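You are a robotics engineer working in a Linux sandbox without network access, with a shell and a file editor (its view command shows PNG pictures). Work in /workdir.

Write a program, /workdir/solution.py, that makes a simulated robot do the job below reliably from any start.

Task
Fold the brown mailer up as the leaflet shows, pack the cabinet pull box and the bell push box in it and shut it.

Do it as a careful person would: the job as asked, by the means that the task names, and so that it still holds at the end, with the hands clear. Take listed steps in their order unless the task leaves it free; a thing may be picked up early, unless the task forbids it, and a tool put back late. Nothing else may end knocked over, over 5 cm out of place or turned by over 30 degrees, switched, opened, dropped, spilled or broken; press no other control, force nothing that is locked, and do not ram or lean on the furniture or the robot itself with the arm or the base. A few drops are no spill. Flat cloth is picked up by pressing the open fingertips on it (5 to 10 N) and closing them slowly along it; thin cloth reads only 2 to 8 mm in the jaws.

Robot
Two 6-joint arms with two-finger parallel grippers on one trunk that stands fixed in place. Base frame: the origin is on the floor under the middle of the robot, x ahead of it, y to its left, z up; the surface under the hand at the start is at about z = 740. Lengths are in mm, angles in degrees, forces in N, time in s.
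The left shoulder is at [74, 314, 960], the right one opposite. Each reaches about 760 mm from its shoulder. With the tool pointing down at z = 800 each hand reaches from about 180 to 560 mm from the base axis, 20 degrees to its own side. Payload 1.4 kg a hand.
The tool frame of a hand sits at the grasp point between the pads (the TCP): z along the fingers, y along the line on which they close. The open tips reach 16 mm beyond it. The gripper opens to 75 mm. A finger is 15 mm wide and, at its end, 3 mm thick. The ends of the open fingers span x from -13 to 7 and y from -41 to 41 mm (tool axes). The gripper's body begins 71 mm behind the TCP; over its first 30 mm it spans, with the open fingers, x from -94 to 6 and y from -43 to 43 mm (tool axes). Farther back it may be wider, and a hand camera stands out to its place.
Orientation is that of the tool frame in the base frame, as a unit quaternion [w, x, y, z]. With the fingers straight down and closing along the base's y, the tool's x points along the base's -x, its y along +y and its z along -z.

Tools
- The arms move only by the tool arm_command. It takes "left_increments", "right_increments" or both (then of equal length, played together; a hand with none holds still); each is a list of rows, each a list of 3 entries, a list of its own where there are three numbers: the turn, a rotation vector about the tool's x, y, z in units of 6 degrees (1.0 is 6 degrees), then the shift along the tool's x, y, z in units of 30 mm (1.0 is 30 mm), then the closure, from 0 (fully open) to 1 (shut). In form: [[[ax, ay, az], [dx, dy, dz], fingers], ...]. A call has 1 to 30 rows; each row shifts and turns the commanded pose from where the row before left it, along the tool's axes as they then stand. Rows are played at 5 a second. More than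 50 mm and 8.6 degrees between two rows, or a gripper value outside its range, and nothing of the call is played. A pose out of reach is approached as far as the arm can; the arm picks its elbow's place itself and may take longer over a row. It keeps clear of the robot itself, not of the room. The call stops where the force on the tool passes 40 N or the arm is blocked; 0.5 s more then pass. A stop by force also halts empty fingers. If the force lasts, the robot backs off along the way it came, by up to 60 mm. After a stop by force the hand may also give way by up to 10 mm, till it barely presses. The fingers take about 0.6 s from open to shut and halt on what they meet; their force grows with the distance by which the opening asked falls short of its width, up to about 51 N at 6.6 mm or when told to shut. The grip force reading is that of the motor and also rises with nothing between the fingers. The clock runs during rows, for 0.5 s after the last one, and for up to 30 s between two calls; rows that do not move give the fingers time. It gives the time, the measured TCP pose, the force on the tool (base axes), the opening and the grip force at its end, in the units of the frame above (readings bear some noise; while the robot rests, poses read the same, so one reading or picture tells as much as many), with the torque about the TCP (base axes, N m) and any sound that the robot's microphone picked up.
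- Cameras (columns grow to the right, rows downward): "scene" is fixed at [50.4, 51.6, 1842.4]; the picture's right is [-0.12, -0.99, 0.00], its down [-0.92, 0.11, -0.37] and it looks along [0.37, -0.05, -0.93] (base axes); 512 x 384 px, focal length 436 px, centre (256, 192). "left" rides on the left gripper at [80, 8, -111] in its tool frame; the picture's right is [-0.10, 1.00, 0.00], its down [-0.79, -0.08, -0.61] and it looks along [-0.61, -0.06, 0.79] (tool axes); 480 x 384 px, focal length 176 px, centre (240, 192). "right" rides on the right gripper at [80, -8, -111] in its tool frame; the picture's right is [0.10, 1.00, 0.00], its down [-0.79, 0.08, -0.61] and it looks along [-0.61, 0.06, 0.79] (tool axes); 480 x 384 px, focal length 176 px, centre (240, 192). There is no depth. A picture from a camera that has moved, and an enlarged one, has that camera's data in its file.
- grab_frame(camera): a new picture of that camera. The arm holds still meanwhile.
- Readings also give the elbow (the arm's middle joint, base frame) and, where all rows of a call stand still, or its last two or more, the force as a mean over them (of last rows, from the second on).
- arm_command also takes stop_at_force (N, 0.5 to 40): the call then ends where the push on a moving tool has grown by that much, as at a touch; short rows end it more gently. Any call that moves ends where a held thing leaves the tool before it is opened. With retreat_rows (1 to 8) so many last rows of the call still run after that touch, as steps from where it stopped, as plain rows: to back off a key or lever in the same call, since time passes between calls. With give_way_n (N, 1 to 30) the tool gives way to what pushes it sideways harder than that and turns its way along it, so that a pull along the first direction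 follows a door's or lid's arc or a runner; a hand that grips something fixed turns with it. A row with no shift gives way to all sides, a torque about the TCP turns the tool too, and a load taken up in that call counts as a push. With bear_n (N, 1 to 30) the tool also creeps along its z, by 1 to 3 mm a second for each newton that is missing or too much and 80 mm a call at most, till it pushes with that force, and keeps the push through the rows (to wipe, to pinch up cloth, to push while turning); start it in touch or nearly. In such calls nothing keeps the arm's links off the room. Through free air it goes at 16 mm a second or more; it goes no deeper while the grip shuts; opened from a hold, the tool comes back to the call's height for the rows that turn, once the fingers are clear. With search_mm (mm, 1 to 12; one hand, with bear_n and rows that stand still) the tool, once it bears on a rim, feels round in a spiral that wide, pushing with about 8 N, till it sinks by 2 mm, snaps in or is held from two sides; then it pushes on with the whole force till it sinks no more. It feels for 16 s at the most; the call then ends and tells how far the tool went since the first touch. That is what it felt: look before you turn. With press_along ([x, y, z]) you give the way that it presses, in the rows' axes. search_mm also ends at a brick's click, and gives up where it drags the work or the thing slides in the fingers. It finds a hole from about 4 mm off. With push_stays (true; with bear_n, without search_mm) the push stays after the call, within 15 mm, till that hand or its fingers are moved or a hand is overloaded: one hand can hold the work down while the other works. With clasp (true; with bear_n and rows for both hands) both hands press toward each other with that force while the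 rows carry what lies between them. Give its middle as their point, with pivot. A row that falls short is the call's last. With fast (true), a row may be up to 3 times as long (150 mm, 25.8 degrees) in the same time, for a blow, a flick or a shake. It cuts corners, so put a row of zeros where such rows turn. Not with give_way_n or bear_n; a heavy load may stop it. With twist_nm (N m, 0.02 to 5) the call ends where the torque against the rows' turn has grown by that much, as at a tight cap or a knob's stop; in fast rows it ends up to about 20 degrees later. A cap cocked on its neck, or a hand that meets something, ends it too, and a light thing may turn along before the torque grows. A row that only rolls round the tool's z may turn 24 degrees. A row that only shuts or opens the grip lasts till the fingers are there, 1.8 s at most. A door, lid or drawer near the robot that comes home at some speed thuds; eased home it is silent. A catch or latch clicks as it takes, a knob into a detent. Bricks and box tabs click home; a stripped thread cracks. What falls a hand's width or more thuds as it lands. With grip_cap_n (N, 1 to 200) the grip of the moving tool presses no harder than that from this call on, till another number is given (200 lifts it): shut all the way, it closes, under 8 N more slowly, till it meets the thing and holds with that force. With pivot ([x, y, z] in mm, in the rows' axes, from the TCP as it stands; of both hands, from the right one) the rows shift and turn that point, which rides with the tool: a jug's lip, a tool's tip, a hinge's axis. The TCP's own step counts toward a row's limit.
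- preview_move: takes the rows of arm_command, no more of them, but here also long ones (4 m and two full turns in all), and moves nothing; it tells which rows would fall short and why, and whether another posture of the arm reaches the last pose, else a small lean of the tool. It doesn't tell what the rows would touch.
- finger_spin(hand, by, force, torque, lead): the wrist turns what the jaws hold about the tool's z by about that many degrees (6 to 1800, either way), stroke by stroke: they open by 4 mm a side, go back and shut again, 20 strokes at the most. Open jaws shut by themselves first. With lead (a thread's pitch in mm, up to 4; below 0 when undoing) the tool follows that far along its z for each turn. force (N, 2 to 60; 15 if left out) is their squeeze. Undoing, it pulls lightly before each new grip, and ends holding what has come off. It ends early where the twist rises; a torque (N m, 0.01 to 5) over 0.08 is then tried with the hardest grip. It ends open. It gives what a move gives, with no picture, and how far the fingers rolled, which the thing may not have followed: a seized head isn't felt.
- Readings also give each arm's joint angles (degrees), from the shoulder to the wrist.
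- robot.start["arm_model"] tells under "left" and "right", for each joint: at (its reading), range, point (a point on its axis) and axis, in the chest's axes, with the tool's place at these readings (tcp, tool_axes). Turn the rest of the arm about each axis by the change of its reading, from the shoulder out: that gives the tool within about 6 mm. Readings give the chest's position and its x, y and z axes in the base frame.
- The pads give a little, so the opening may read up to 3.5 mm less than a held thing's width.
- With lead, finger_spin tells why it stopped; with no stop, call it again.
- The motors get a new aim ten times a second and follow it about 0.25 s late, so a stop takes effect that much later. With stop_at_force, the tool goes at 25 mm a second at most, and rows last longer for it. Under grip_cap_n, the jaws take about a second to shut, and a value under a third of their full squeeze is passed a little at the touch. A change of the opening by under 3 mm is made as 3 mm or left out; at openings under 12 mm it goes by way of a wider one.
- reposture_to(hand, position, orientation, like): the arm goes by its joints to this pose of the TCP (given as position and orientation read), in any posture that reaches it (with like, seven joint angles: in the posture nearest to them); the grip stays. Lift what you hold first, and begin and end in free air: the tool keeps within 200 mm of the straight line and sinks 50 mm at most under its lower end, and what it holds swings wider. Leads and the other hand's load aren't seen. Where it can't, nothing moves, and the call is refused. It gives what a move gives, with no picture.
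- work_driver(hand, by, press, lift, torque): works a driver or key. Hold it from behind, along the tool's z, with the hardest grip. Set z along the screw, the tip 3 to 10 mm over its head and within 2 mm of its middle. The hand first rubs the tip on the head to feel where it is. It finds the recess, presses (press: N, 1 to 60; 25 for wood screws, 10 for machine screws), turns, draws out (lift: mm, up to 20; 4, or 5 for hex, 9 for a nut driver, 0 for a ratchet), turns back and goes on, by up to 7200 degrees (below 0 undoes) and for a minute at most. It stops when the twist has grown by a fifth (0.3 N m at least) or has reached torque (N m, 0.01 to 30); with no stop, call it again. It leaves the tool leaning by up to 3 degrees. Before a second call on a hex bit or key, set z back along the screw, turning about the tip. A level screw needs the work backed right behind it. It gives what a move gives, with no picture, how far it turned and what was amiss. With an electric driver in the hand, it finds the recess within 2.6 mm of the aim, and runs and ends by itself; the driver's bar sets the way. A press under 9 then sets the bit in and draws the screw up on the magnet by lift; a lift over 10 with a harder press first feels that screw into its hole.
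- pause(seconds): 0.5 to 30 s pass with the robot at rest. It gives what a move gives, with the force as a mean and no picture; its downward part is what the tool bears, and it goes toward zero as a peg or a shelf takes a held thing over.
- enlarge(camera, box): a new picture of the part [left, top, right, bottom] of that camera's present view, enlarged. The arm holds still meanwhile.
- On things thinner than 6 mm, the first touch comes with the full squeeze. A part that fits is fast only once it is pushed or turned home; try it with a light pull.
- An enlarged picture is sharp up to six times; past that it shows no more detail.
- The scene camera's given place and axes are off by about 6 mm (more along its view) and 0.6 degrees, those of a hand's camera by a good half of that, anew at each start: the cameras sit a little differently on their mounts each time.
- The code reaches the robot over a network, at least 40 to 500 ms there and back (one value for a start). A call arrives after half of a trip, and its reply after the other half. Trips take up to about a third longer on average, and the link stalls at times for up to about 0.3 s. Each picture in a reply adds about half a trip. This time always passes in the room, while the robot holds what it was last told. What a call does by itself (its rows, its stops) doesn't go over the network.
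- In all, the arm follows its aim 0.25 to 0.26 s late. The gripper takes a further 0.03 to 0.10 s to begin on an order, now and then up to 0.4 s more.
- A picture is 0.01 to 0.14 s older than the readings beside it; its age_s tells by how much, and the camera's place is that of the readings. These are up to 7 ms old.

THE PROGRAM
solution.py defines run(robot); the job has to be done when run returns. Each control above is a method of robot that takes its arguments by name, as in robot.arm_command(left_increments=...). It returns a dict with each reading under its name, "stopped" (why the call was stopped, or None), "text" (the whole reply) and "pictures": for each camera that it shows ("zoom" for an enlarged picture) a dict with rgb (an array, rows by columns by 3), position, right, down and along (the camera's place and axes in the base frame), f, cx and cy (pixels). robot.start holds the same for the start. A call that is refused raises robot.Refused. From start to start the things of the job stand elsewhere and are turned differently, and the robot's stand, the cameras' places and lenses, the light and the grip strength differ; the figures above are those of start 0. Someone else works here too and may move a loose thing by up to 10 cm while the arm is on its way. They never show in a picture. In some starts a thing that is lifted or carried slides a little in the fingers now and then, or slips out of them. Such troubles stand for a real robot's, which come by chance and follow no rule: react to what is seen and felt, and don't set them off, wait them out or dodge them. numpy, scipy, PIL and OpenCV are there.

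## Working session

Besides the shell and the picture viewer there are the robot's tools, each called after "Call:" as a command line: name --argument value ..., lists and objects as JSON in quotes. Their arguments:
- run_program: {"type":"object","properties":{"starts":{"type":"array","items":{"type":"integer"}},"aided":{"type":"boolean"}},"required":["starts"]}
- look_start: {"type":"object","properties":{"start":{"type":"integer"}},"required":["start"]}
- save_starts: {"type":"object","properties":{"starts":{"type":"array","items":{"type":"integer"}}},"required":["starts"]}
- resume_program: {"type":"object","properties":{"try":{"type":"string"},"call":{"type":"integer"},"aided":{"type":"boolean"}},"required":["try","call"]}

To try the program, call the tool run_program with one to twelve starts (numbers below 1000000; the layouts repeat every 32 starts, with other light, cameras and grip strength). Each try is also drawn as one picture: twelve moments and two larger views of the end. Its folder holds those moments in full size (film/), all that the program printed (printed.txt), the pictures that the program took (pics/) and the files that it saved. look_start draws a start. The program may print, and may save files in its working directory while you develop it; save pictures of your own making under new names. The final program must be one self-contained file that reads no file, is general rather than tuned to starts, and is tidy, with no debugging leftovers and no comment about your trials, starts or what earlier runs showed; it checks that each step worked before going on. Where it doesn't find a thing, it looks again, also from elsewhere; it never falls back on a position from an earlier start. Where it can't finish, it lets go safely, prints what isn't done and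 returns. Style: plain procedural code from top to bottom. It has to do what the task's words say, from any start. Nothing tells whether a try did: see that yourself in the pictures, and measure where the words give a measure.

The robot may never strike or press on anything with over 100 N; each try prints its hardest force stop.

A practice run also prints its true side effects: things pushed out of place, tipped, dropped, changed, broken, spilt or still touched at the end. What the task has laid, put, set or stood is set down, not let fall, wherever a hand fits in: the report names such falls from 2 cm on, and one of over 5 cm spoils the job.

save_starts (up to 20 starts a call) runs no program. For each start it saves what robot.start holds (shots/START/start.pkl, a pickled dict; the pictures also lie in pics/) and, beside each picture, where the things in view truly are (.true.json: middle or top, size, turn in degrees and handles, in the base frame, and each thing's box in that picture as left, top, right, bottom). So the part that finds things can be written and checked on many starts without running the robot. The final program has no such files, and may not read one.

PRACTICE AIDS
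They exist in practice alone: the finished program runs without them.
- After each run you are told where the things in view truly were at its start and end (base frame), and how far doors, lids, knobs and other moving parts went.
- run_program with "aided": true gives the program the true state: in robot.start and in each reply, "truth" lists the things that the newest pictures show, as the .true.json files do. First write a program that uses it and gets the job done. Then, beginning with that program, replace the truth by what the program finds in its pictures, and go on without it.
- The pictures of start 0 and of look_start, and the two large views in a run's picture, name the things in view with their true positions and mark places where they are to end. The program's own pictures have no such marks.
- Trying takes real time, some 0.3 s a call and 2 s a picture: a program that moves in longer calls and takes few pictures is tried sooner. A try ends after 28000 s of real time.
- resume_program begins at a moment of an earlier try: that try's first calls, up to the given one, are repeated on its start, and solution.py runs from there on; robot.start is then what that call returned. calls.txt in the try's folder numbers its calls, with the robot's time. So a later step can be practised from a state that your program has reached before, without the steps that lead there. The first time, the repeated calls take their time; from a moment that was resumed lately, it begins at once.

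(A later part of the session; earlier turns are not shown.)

```bash
cd /workdir; cat dev/sight.py
```

```text
# ---------------------------------------------------------------- pictures
table_colour = {}


def camera_pose(view, offset=None, mount=None):
    """True pose of the camera that took a view, by the arm's calibration."""
    hand = view['camera']
    if hand not in HANDS:
        return view['given']
    q = view['joints'] + joint_error(hand, view['joints'], offset)
    return forward(hand, q)[0] @ view['mount'] @ twist(arms[hand]['mount'] if mount is None else mount)


def to_pixels(view, points):
    q = apply(inv(view['pose']), points)
    return q[..., :2] / np.maximum(q[..., 2:], 1e-3) * view['f'] + view['centre']


def sample(image, uv):
    uv = np.clip(uv, -9, 999).astype(np.float32)
    return cv2.remap(image, uv.reshape(len(uv), -1, 2), None, cv2.INTER_LINEAR).reshape(uv.shape[:-1] + image.shape[2:])


def tints(rgb, grey):
    """Red against blue, green against both and brightness, all measured against the table's grey."""
    r, g, b = np.moveaxis((rgb + 4) / (grey + 4), -1, 0)
    return (r - b) / (r + g + b), (g - (r + b) / 2) / (r + g + b), (r + g + b) / 3


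def make_view(camera, pic):
    """A picture with its camera's pose and, for each colour, a map: 1 that colour, -1 another, 0 hidden."""
    view = dict(camera=camera, given=given_pose(pic), f=pic['f'], centre=np.array([pic['cx'], pic['cy']]) - 0.5)
    if camera in HANDS:
        view.update(joints=read_joints(camera), mount=inv(read_pose(camera)) @ view['given'])
    view['pose'] = camera_pose(view)
    rgb = cv2.GaussianBlur(pic['rgb'].astype(np.float32), (0, 0), 0.8)
    rows, columns = rgb.shape[:2]
    eye, coarse = view['pose'][:3, 3], grid(range(2, rows, 4), range(2, columns, 4))
    rays = np.c_[(coarse[:, ::-1] - view['centre']) / view['f'], np.ones(len(coarse))] @ view['pose'][:3, :3].T
    rays /= np.linalg.norm(rays, axis=1, keepdims=True)
    balls = np.vstack([arm_balls(h, read_joints(h) + arms[h]['offset'], last[h + '_finger_gap']) for h in HANDS]) - [*eye, 0]
    far, radius = np.linalg.norm(balls[:, :3], axis=1), np.maximum(balls[:, 3] + 4, 11)
    hidden = (rays @ balls[:, :3].T > np.sqrt(np.maximum(far ** 2 - radius ** 2, 0)))[:, far > radius + 35].any(1)
    ground = eye + rays * (eye[2] - TABLE) / np.maximum(-rays[:, 2:], 1e-3)
    table = rgb[2::4, 2::4].reshape(-1, 3)[~hidden & (np.abs(ground[:, :2] - [500, 0]) < [270, 620]).all(1)]
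    grey = table_colour.get(camera, np.full(3, 120, np.float32))
    for spread in (0.08, 0.05):
        warm, green, light = tints(table, grey)
        plain = (np.abs(warm) < spread) & (np.abs(green) < spread) & (light > 0.35)
        if plain.sum() > 200:
            grey = table_colour[camera] = np.median(table[plain], 0)
    warm, green, light = tints(rgb, grey)
    ramp = lambda value, low, high: np.clip((value - low) / (high - low), 0, 1)
    clear = cv2.resize(np.float32(~hidden).reshape(-1, len(range(2, columns, 4))), (columns, rows))
    red, teal = ramp(-green, 0.04, 0.1) * ramp(warm, 0.08, 0.16), ramp(-warm, 0.06, 0.14)
    card = ramp(warm, 0.05, 0.13) * (1 - red)
    plain = (1 - np.maximum(card, np.maximum(red, teal))) * ramp(light, 0.3, 0.45)
    paper = ramp(light, 1.12, 1.3)
    filled = lambda share: cv2.morphologyEx(share, cv2.MORPH_CLOSE, np.ones((9, 9)))
    view.update(card=(card - plain) * clear, paper=plain * (2 * paper - 1) * clear,
                red=(filled(red) - (1 - filled(red)) * (card + plain * (1 - paper))) * clear,
                teal=(filled(teal) - (1 - filled(teal)) * (card + plain * (1 - paper))) * clear,
                layers=np.dstack([card, warm * light, np.log(light + 0.08), clear]))
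    return view


def take(camera, around=None):
    """A new view; a hand camera's is enlarged to what lies around the given points."""
    if around is None:
        return make_view(camera, picture(camera))
    eye = dict(pose=tool_pose(camera) @ arms[camera]['camera'], f=robot.start['pictures'][camera]['f'], centre=[240, 192])
    uv = np.clip(to_pixels(eye, around), 0, [480, 384])
    half = np.array([5, 4]) * int(np.clip((np.ptp(uv, axis=0) / [10, 8]).max() + 5, 16, 48))
    middle = np.clip((uv.min(0) + uv.max(0)) // 2, half, [480, 384] - half)
    return make_view(camera, picture(camera, [int(v) for v in (*middle - half, *middle + half)]))


# ---------------------------------------------------------------- finding things
def best_pose(views, colour, points, T, reach, turn, step, signs=1, doubt=1.0):
    """The pose near T at which most of a thing's points show its colour, and that share (-1 to 1)."""
    spin = np.degrees(step / np.hypot(*points[:, :2].T).max()) * 1.4
    while True:
        span = lambda limit, by: np.arange(-int(limit / by), int(limit / by) + 1) * by
        shifts, turns = grid(span(reach, step), span(reach, step), [0]), span(turn, spin)
        score = np.zeros((len(turns), len(shifts)))
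        for view in views:
            blur = 0.5 * step * view['f'] / np.linalg.norm(view['pose'][:3, 3] - T[:3, 3])
            image = cv2.GaussianBlur(np.maximum(view[colour], -doubt), (0, 0), max(blur, 1))
            for k, yaw in enumerate(turns):
                spots = np.float32(apply(nudged(T, 0, 0, yaw), points) + shifts[:, None])
                score[k] += (sample(image, to_pixels(view, spots)) * signs).mean(1)
        k, j = np.unravel_index(score.argmax(), score.shape)
        T = nudged(T, *shifts[j, :2], turns[k])
        if step < 1.5:
            return T, score.max() / len(views)
        reach, turn, step, spin = 1.5 * step, 1.5 * spin, step / 2.5, spin / 2.5


def best_outline(views, M, reach, turn, step):
    """The pose near M at which the mailer's outline covers the most card and the least table."""
    outlines = [apply(F, np.pad(PANELS[name][3], ((0, 0), (0, 1)))) for name, F in panel_frames(folds).items()]
    corners, ends = np.vstack(outlines), np.cumsum([len(outline) for outline in outlines])[:-1]
    cards = [cv2.resize(view['card'], None, fx=1 / 6, fy=1 / 6, interpolation=cv2.INTER_AREA) for view in views]

    def score(T):
        total = 0
        for view, card in zip(views, cards):
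            mask = np.zeros(card.shape, np.uint8)
            for polygon in np.split(np.int32(np.clip(to_pixels(view, apply(T, corners)) / 6 - 0.42, -500, 500) * 16), ends):
                cv2.fillPoly(mask, [polygon], 1, shift=4)
            total += card[mask > 0].sum() / view['f'] ** 2
        return total
    span = lambda limit, by: np.arange(-int(limit / by), int(limit / by) + 1) * by
    best = [M]
    while step > 2:
        steps = grid(span(reach, step), span(reach, step), span(turn, step / 2))
        best = sorted((nudged(T, *d) for T in best for d in steps), key=score)[-4:]
        reach, turn, step = step / 2, step / 4, step / 2
    return best[-1]


def visible_edges(view, poses):
    """The edge points of the mailer that a view should show, with their pixels and outward normals there."""
    eye = view['pose'][:3, 3]
    P = placed(poses, RIM_PANEL, RIM_AT)
    out = placed(poses, RIM_PANEL, RIM_AT + RIM_OUT) - P
    normal = poses[RIM_PANEL, :3, 2]
    inner = first_hit(poses, eye, P - 2.5 * out)[0]
    beyond, far = first_hit(poses, eye, P + 3.5 * out)
    flush = (np.abs((normal * poses[beyond, :3, 2]).sum(1)) > 0.85) & (np.abs(far - 1) < 0.02)
    side = np.sign(((eye - P) * normal).sum(1) * ((P - eye) * out).sum(1))
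    P = P + (side * CARD / 2 * (beyond < 0))[:, None] * normal
    uv = to_pixels(view, P)
    keep = (inner == RIM_PANEL) & ~flush & (np.abs(uv - [240, 192]) < [236, 188]).all(1)
    P, uv, out = P[keep], uv[keep], out[keep]
    along = to_pixels(view, P + np.cross(normal[keep], out)) - uv
    scale = view['f'] / apply(inv(view['pose']), P)[:, 2]
    length = np.linalg.norm(along, axis=1) + 1e-9
    across = along[:, ::-1] * [1, -1] / length[:, None]
    across *= np.sign(((to_pixels(view, P + out) - uv) * across).sum(1))[:, None]
    return dict(P=P, uv=uv, across=across, scale=scale, panel=RIM_PANEL[keep], outer=beyond[keep] < 0,
                weight=np.minimum(length / scale, 1))


def match_edges(view, poses, reach):
    """Adds how far out (mm) the picture's edge lies from each expected one, and how plain it is (0 to 1)."""
    edges = visible_edges(view, poses)
    if not len(edges['P']):
        return dict(edges, off=np.zeros(0), strength=np.zeros(0))
    pace = np.maximum(0.75, reach * edges['scale'] / 20)[:, None]
    count = int(np.ceil((reach * edges['scale'] / pace[:, 0]).max())) + 3
    steps = np.arange(-count, count + 1) * pace
    card, warmth, light, clear = np.moveaxis(sample(view['layers'], edges['uv'][:, None] + steps[..., None] * edges['across'][:, None]), -1, 0)
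    drop = lambda a, by: a[:, 3 - by:a.shape[1] - 3 - by] - a[:, 3 + by:a.shape[1] - 3 + by]
    outer = edges['outer'][:, None]
    strength = np.clip(np.where(outer, 1.3 * drop(card, 3), np.abs(drop(light, 2)) / 0.25), 0, 1) * (clear[:, 3:-3] > 0.9)
    slope = np.where(outer, np.maximum(drop(warmth, 1), 0), np.abs(drop(light, 1))) ** 2 + 1e-9
    off = steps[:, 3:-3] / edges['scale'][:, None]
    best = (strength * np.exp(-(off / reach) ** 2)).argmax(1)
    near = slope * (np.abs(np.arange(off.shape[1]) - best[:, None]) <= 3)
    edges['weight'] = edges['weight'] * (clear[:, count] > 0.9)
    return dict(edges, off=(near * off).sum(1) / near.sum(1), strength=strength[np.arange(len(best)), best])


def agreement(views, M, angles, reach=4.0):
    """For each panel, its expected edges that the views bear out less those that they don't, and all of them."""
    poses, total = panel_poses(M, angles), np.zeros((2, len(PANELS)))
    for view in views:
        e = match_edges(view, poses, reach)
        weight = e['weight'] * np.where(e['outer'], 1, 0.6)
        met = 1.4 * e['strength'] * np.exp(-(e['off'] / reach) ** 2) - 0.4
        total += [np.bincount(e['panel'], w, len(PANELS)) for w in (weight * met, weight)]
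    return total


def fit_edges(views, M, angles, spread, reaches):
    """Pulls the mailer's pose (3), its folds and each view's camera (6) onto the edges, each as loosely as its spread."""
    views, x = [dict(view, told=view['pose']) for view in views], np.zeros(len(spread))
    first = 3 + len(HINGES)
    for reach in (*reaches, None):
        now, bent = nudged(M, *x[:3]), {name: angles.get(name, 0.0) + d for name, d in zip(HINGES, x[3:])}
        for k, view in enumerate(views):
            view['pose'] = view['told'] @ twist(x[first + 6 * k:first + 6 * k + 6])
        if reach is None:
            return now, bent, views, information
        poses, slopes, offs, weights = panel_poses(now, bent), [], [], []
        for k, view in enumerate(views):
            e = match_edges(view, poses, reach)
            q = apply(inv(view['pose']), e['P'])
            n = np.c_[e['across'], -(e['across'] * q[:, :2]).sum(1) / q[:, 2]]
            N = n @ view['pose'][:3, :3].T
            lever = lambda point, axis: np.radians((np.cross(axis, e['P'] - point) * N).sum(1))
            J = np.zeros((len(q), len(x)))
            J[:, :3] = np.c_[N[:, :2], lever(now[:3, 3], UP)]
            for j, (name, F) in enumerate(zip(HINGES, poses[1:])):
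                J[:, 3 + j] = lever(apply(F, PANELS[name][1]), F[:3, :3] @ PANELS[name][2]) * CARRIES[e['panel'], j]
            J[:, first + 6 * k:first + 6 * k + 6] = -np.c_[n, np.radians(np.cross(q, n))]
            slopes.append(J), offs.append(e['off'])
            weights.append(e['weight'] * e['strength'] ** 2 * np.where(e['outer'], 1, 0.3))
        J, off, weight = np.vstack(slopes), np.concatenate(offs), np.concatenate(weights)
        step = np.zeros(len(x))
        for width in (1, 0.5, 0.3, 0.2, 0.2):
            w = weight / (1 + ((off - J @ step) / max(0.8, width * reach)) ** 2) / 2
            information = J.T @ (J * w[:, None]) + np.diag(spread ** -2.0)
            step = np.linalg.solve(information, J.T @ (w * off) - x / spread ** 2)
        x = x + step


FOLD_RANGE = {'front': (-4, 150), 'back': (-4, 150), 'lid': (-12, 100), 'flap': (-4, 120), 'ear': (-60, 176),
              'wing': (-42, 176), 'outer': (-4, 100), 'top': (-4, 120), 'inner': (-4, 120)}
SIDE_SHAPES = [(90, 85, 95), (90, 70, 110)] + [(outer, *curl) for outer in (42, 50, 58) for curl in (
    (2, 2), (25, 5), (50, 5), (55, 25), (35, 55), (48, 62), (25, 68))]


def refine(views, M, angles, reaches):
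    play = [0.4 if name in fast else 8 if name in loose and abs(angles[name]) > 3 else 1.5 for name in HINGES]
    spread = np.r_[20, 20, 10, play, [1, 1, 1, 0.2, 0.2, 0.2] * len(views)]
    return fit_edges(views, M, angles, spread, reaches)[:3]


def fit_mailer(views, M, angles):
    """The pose and folds that suit the views best, with the edges they explain; folds that don't suit are sought anew."""
    M, angles, fitted = refine(views, M, angles, (12, 8, 5, 4))
    for _ in range(3):
        before = dict(angles)
        for side in HANDS:
            if side + ' top' in loose:
                shapes = [{}] + [dict(zip((side + ' outer', side + ' top', side + ' inner'), shape)) for shape in SIDE_SHAPES]
                angles.update(max(shapes, key=lambda shape: agreement(fitted, M, angles | shape, 5)[0].sum() - 3 * bool(shape)))
        met, expected = agreement(fitted, M, angles)
        for k, name in enumerate(HINGES, 1):
            if name in loose and met[k] < 0.6 * expected[k] + 2:
                tried = np.arange(*FOLD_RANGE[name.split()[-1]], 3.0 if name in ('back', 'lid') else 5.0)
                scores = [agreement(fitted, M, {**angles, name: a}, 5)[0].sum() for a in (*tried, angles[name])]
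                if max(scores) > scores[-1] + 4:
                    angles[name] = tried[np.argmax(scores)]
                    met, expected = agreement(fitted, M, angles)
        if angles == before:
            break
        M, angles, fitted = refine(views, M, angles, (8, 5, 4, 3))
    met, expected = agreement(fitted, M, angles).sum(1)
    return met, met / max(expected, 60), M, angles


def around(M, margin=45):
    """Points that frame the mailer with room to spare."""
    points = np.vstack([surface(folds, 40), surface({name: a / 2 for name, a in folds.items() if a < 80} | {
        name: a for name, a in folds.items() if a >= 80}, 40)])
    return (apply(M, points)[:, None] + margin * np.vstack([np.eye(3), -np.eye(3)[:2]])).reshape(-1, 3)


def look_pose(hand, heading=145, height=245):
    x, y = np.clip(apply(world['M'], surface(folds).mean(0))[:2], [380, -80], [520, 200])
    return at(hand, slant(heading, 63, 0), [*-160 * rot(UP, heading)[:2, 0], height], frame=table_pose(x, y, -90))


def look(hands=HANDS):
    """Finds the mailer's pose and folds anew from two views by the cameras of the free hands."""
    for heading, margin in ((145, 45), (160, 200), (125, 120), (145, 400), (130, 120)):
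        views = []
        for turn in (0, 35)[:3 - len(hands)]:
            swing({hand: look_pose(hand, heading + turn) for hand in hands}, grip=0, rest=2)
            views += [take(hand, around(world['M'], margin)) for hand in hands]
        best = fit_mailer(views, world['M'], folds)
        if best[1] < 0.75:
            M = best_outline(views, world['M'], *((280, 180, 40) if margin > 300 else (150, 45, 30)))
            best = max(best, fit_mailer(views, M, folds), key=lambda fit: fit[0])
        compare(best, views)
        if best[1] > 0.5:
            world['M'] = best[2]
            folds.update({name: angle for name, angle in best[3].items() if name not in fast})
            override()
            return views
        if margin > 100:
            world['M'] = M
    raise Unfinished("the mailer can't be made out")


def glance(hand):
    """Makes sure, from where the hand is, that the mailer has not been moved; a doubt that proved false isn't raised again."""
    if 'doubted' in world and apart(world.pop('doubted'), world['M'])[0] < 7:
        return
    views = [take(hand)]
    M, angles, fitted = refine(views, world['M'], folds, (8, 5, 4))
    met, expected = agreement(fitted, M, angles).sum(1)
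    dbg(met < 0.5 * expected or apart(M, world['M'])[0] > 8, 'glance', hand, round(met), round(expected), np.round(apart(M, world['M']), 1))
    if expected > 25 and (met < 0.38 * expected or apart(M, world['M'])[0] > 12):
        world['doubted'] = world['M']
        raise Hitch('the mailer has been moved')


CALIBRATION = ((145, 63, 0, (130, -80, 245)), (90, 40, -90, (0, -90, 220)), (90, 60, 0, (-90, 0, 110)),
               (210, 40, 0, (0, 0, 110)), (180, 20, 45, (130, -90, 220)), (120, 40, 90, (130, -30, 110)),
               (120, 80, 90, (0, 0, 220)))


def calibrate(count, enough):
    """Finds the arms' joint offsets and their cameras' mounts from views of the flat blank; true if enough of them agree."""
    views, frame = [], table_pose(*np.clip(apply(world['M'], [0, 55, 0])[:2], [390, -35], [420, 10]), -90)
    for hand in HANDS:
        for *turn, point in CALIBRATION[:count]:
            reach_for(hand, at(hand, slant(*turn), point, frame=frame), 0)
            views.append(take(hand))
    before = {hand: {part: arms[hand][part] for part in ('offset', 'mount')} for hand in HANDS}, world['M']
    if solve_calibration(views) >= enough:
        gauge()
        return True
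    for hand in HANDS:
        arms[hand].update(before[0][hand])
    world['M'] = before[1]
    return False


def solve_calibration(views):
    """Fits both arms and the blank's place to the views; gives how many of them agree, for the hand with fewer."""
    spread = np.r_[[1e-3] * (3 + len(HINGES)), 30, 30, 30, 6, 6, 6]
    for reaches in ((50, 35, 22, 14, 9, 6, 4, 3), (14, 9, 6, 4, 3), (6, 4, 3)):
        M, sightings = world['M'], []
        for view in views:
            view['pose'] = camera_pose(view)
            _, _, fitted, information = fit_edges([view], M, {}, spread, reaches)
            met, expected = agreement(fitted, M, {}).sum(1)
            if met > max(35, 0.6 * expected):
                doubt = 4 * np.linalg.inv(information[-6:, -6:]) + np.diag([0.7] * 3 + [0.15] * 3) ** 2
                sightings.append((view, inv(fitted[0]['pose']) @ M, np.linalg.inv(np.linalg.cholesky(doubt))))

        def misses(x):
            found = [x / np.r_[([2] * 6 + [3] * 3 + [0.3] * 3) * 2, 40, 40, 10]]
            for view, blank, weight in sightings:
                own_part = x[12 * HANDS.index(view['camera']):]
                D = blank @ inv(nudged(M, *x[24:])) @ camera_pose(view, own_part[:6], own_part[6:12])
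                found.append(weight @ np.r_[D[:3, 3], rotvec(D[:3, :3])])
            return np.concatenate(found)
        x = np.r_[[*(v for hand in HANDS for v in (*arms[hand]['offset'], *arms[hand]['mount']))], 0, 0, 0]
        result = least_squares(misses, x, loss='soft_l1', f_scale=2.0, max_nfev=25)
        for hand, part in zip(HANDS, (result.x[:12], result.x[12:24])):
            arms[hand].update(offset=part[:6], mount=part[6:])
        world['M'] = nudged(M, *result.x[24:])
    worst = np.sqrt((result.fun[27:].reshape(-1, 6) ** 2).mean(1))
    counts = [sum(view['camera'] == hand and bool(miss < 3) for (view, _, _), miss in zip(sightings, worst)) for hand in HANDS]
    dbg(True, 'calibration', counts, worst.round(1), [arms[h]['offset'] for h in HANDS])
    return min(counts)


def survey():
    """Wide views of the table from the scene camera and from both hands."""
    swing({hand: rest_pose(hand) for hand in HANDS}, grip=0, rest=2)
    views = [take(camera) for camera in ('scene', *HANDS)]
    swing({hand: at(hand, slant(85, 68, 0), [270, -40, 250], frame=table_pose(420, 0, -90)) for hand in HANDS}, rest=2)
    return views + [take(hand) for hand in HANDS]


ITEMS = {'cabinet pull box': ('teal', np.array([70, 22.5, 10.5])), 'bell push box': ('red', np.array([45, 25, 10.0]))}


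def fit_item(views, name, T, reach):
    """True if the views show the box within reach of T; its place is then noted."""
    colour, half = ITEMS[name]
    points = grid(np.linspace(-1, 1, 15), np.linspace(-1, 1, 7), [-0.6, 1]) * half
    T = best_pose(views, colour, points, T, reach, 90, min(20, reach / 8), doubt=0.0)[0]
    T, score = best_pose(views, colour, points, T, 12, 10, 3)
    dbg(score < 0.6, 'item', name, T[:3, 3].round(), round(score, 2), len(views))
    if score * len(views) > 0.45:
        things[name] = (T, half)
    return score * len(views) > 0.45


def find_item(name, views=None):
    for views in (views, None, None):
        if fit_item(views or survey() + look(), name, table_pose(480, 0, 0, TABLE + 10), 620):
            return
    raise Unfinished(f"the {name} can't be found")


def find_leaflet(views):
    """Notes the leaflet's stand, found by its pale foot and face against the table before it."""
    face = [(x, -90 + 0.57 * z, z) for x, z in grid(range(-200, 201, 25), (5, 20, 120, 250))]
    foot = [(x, y, 0) for x, y in grid((-200, -180), range(-85, 86, 17))]
    before = [(x, y, 0) for x, y in grid(range(-200, 201, 25), (-105, -120))] + [(-225, y, 0) for y in range(-120, 61, 12)]
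    signs = np.r_[np.ones(len(face + foot)), -2 * np.ones(len(before))]
    T, score = best_pose(views, 'paper', np.array(face + foot + before), table_pose(700, -330, -90, TABLE), 180, 35, 15, signs)
    dbg(True, 'leaflet', T[:2, 3].round(), round(yaw_of(T)), round(score, 2))
    things.update(foot=(T, np.array([210, 97, 3])), face=(T @ twist([0, -20, 133, -29.5, 0, 0]), np.array([210, 4, 153])))


def take_stock():
    """Calibrates the arms on the blank and finds all the things on the table."""
    for count, enough in ((4, 3), (7, 3), (7, 2)):
        views = survey()
        world['M'], score = best_pose(views, 'card', surface({}), table_pose(430, 60, 0), 320, 180, 24)
        find_leaflet(views[:1])
        if score > 0.15 and calibrate(count, enough):
            break
    else:
        raise Unfinished("the flat mailer can't be made out")
    views = survey()[1:]
    find_leaflet(views)
    views += look()
    for name in ITEMS:
        find_item(name, views)
```

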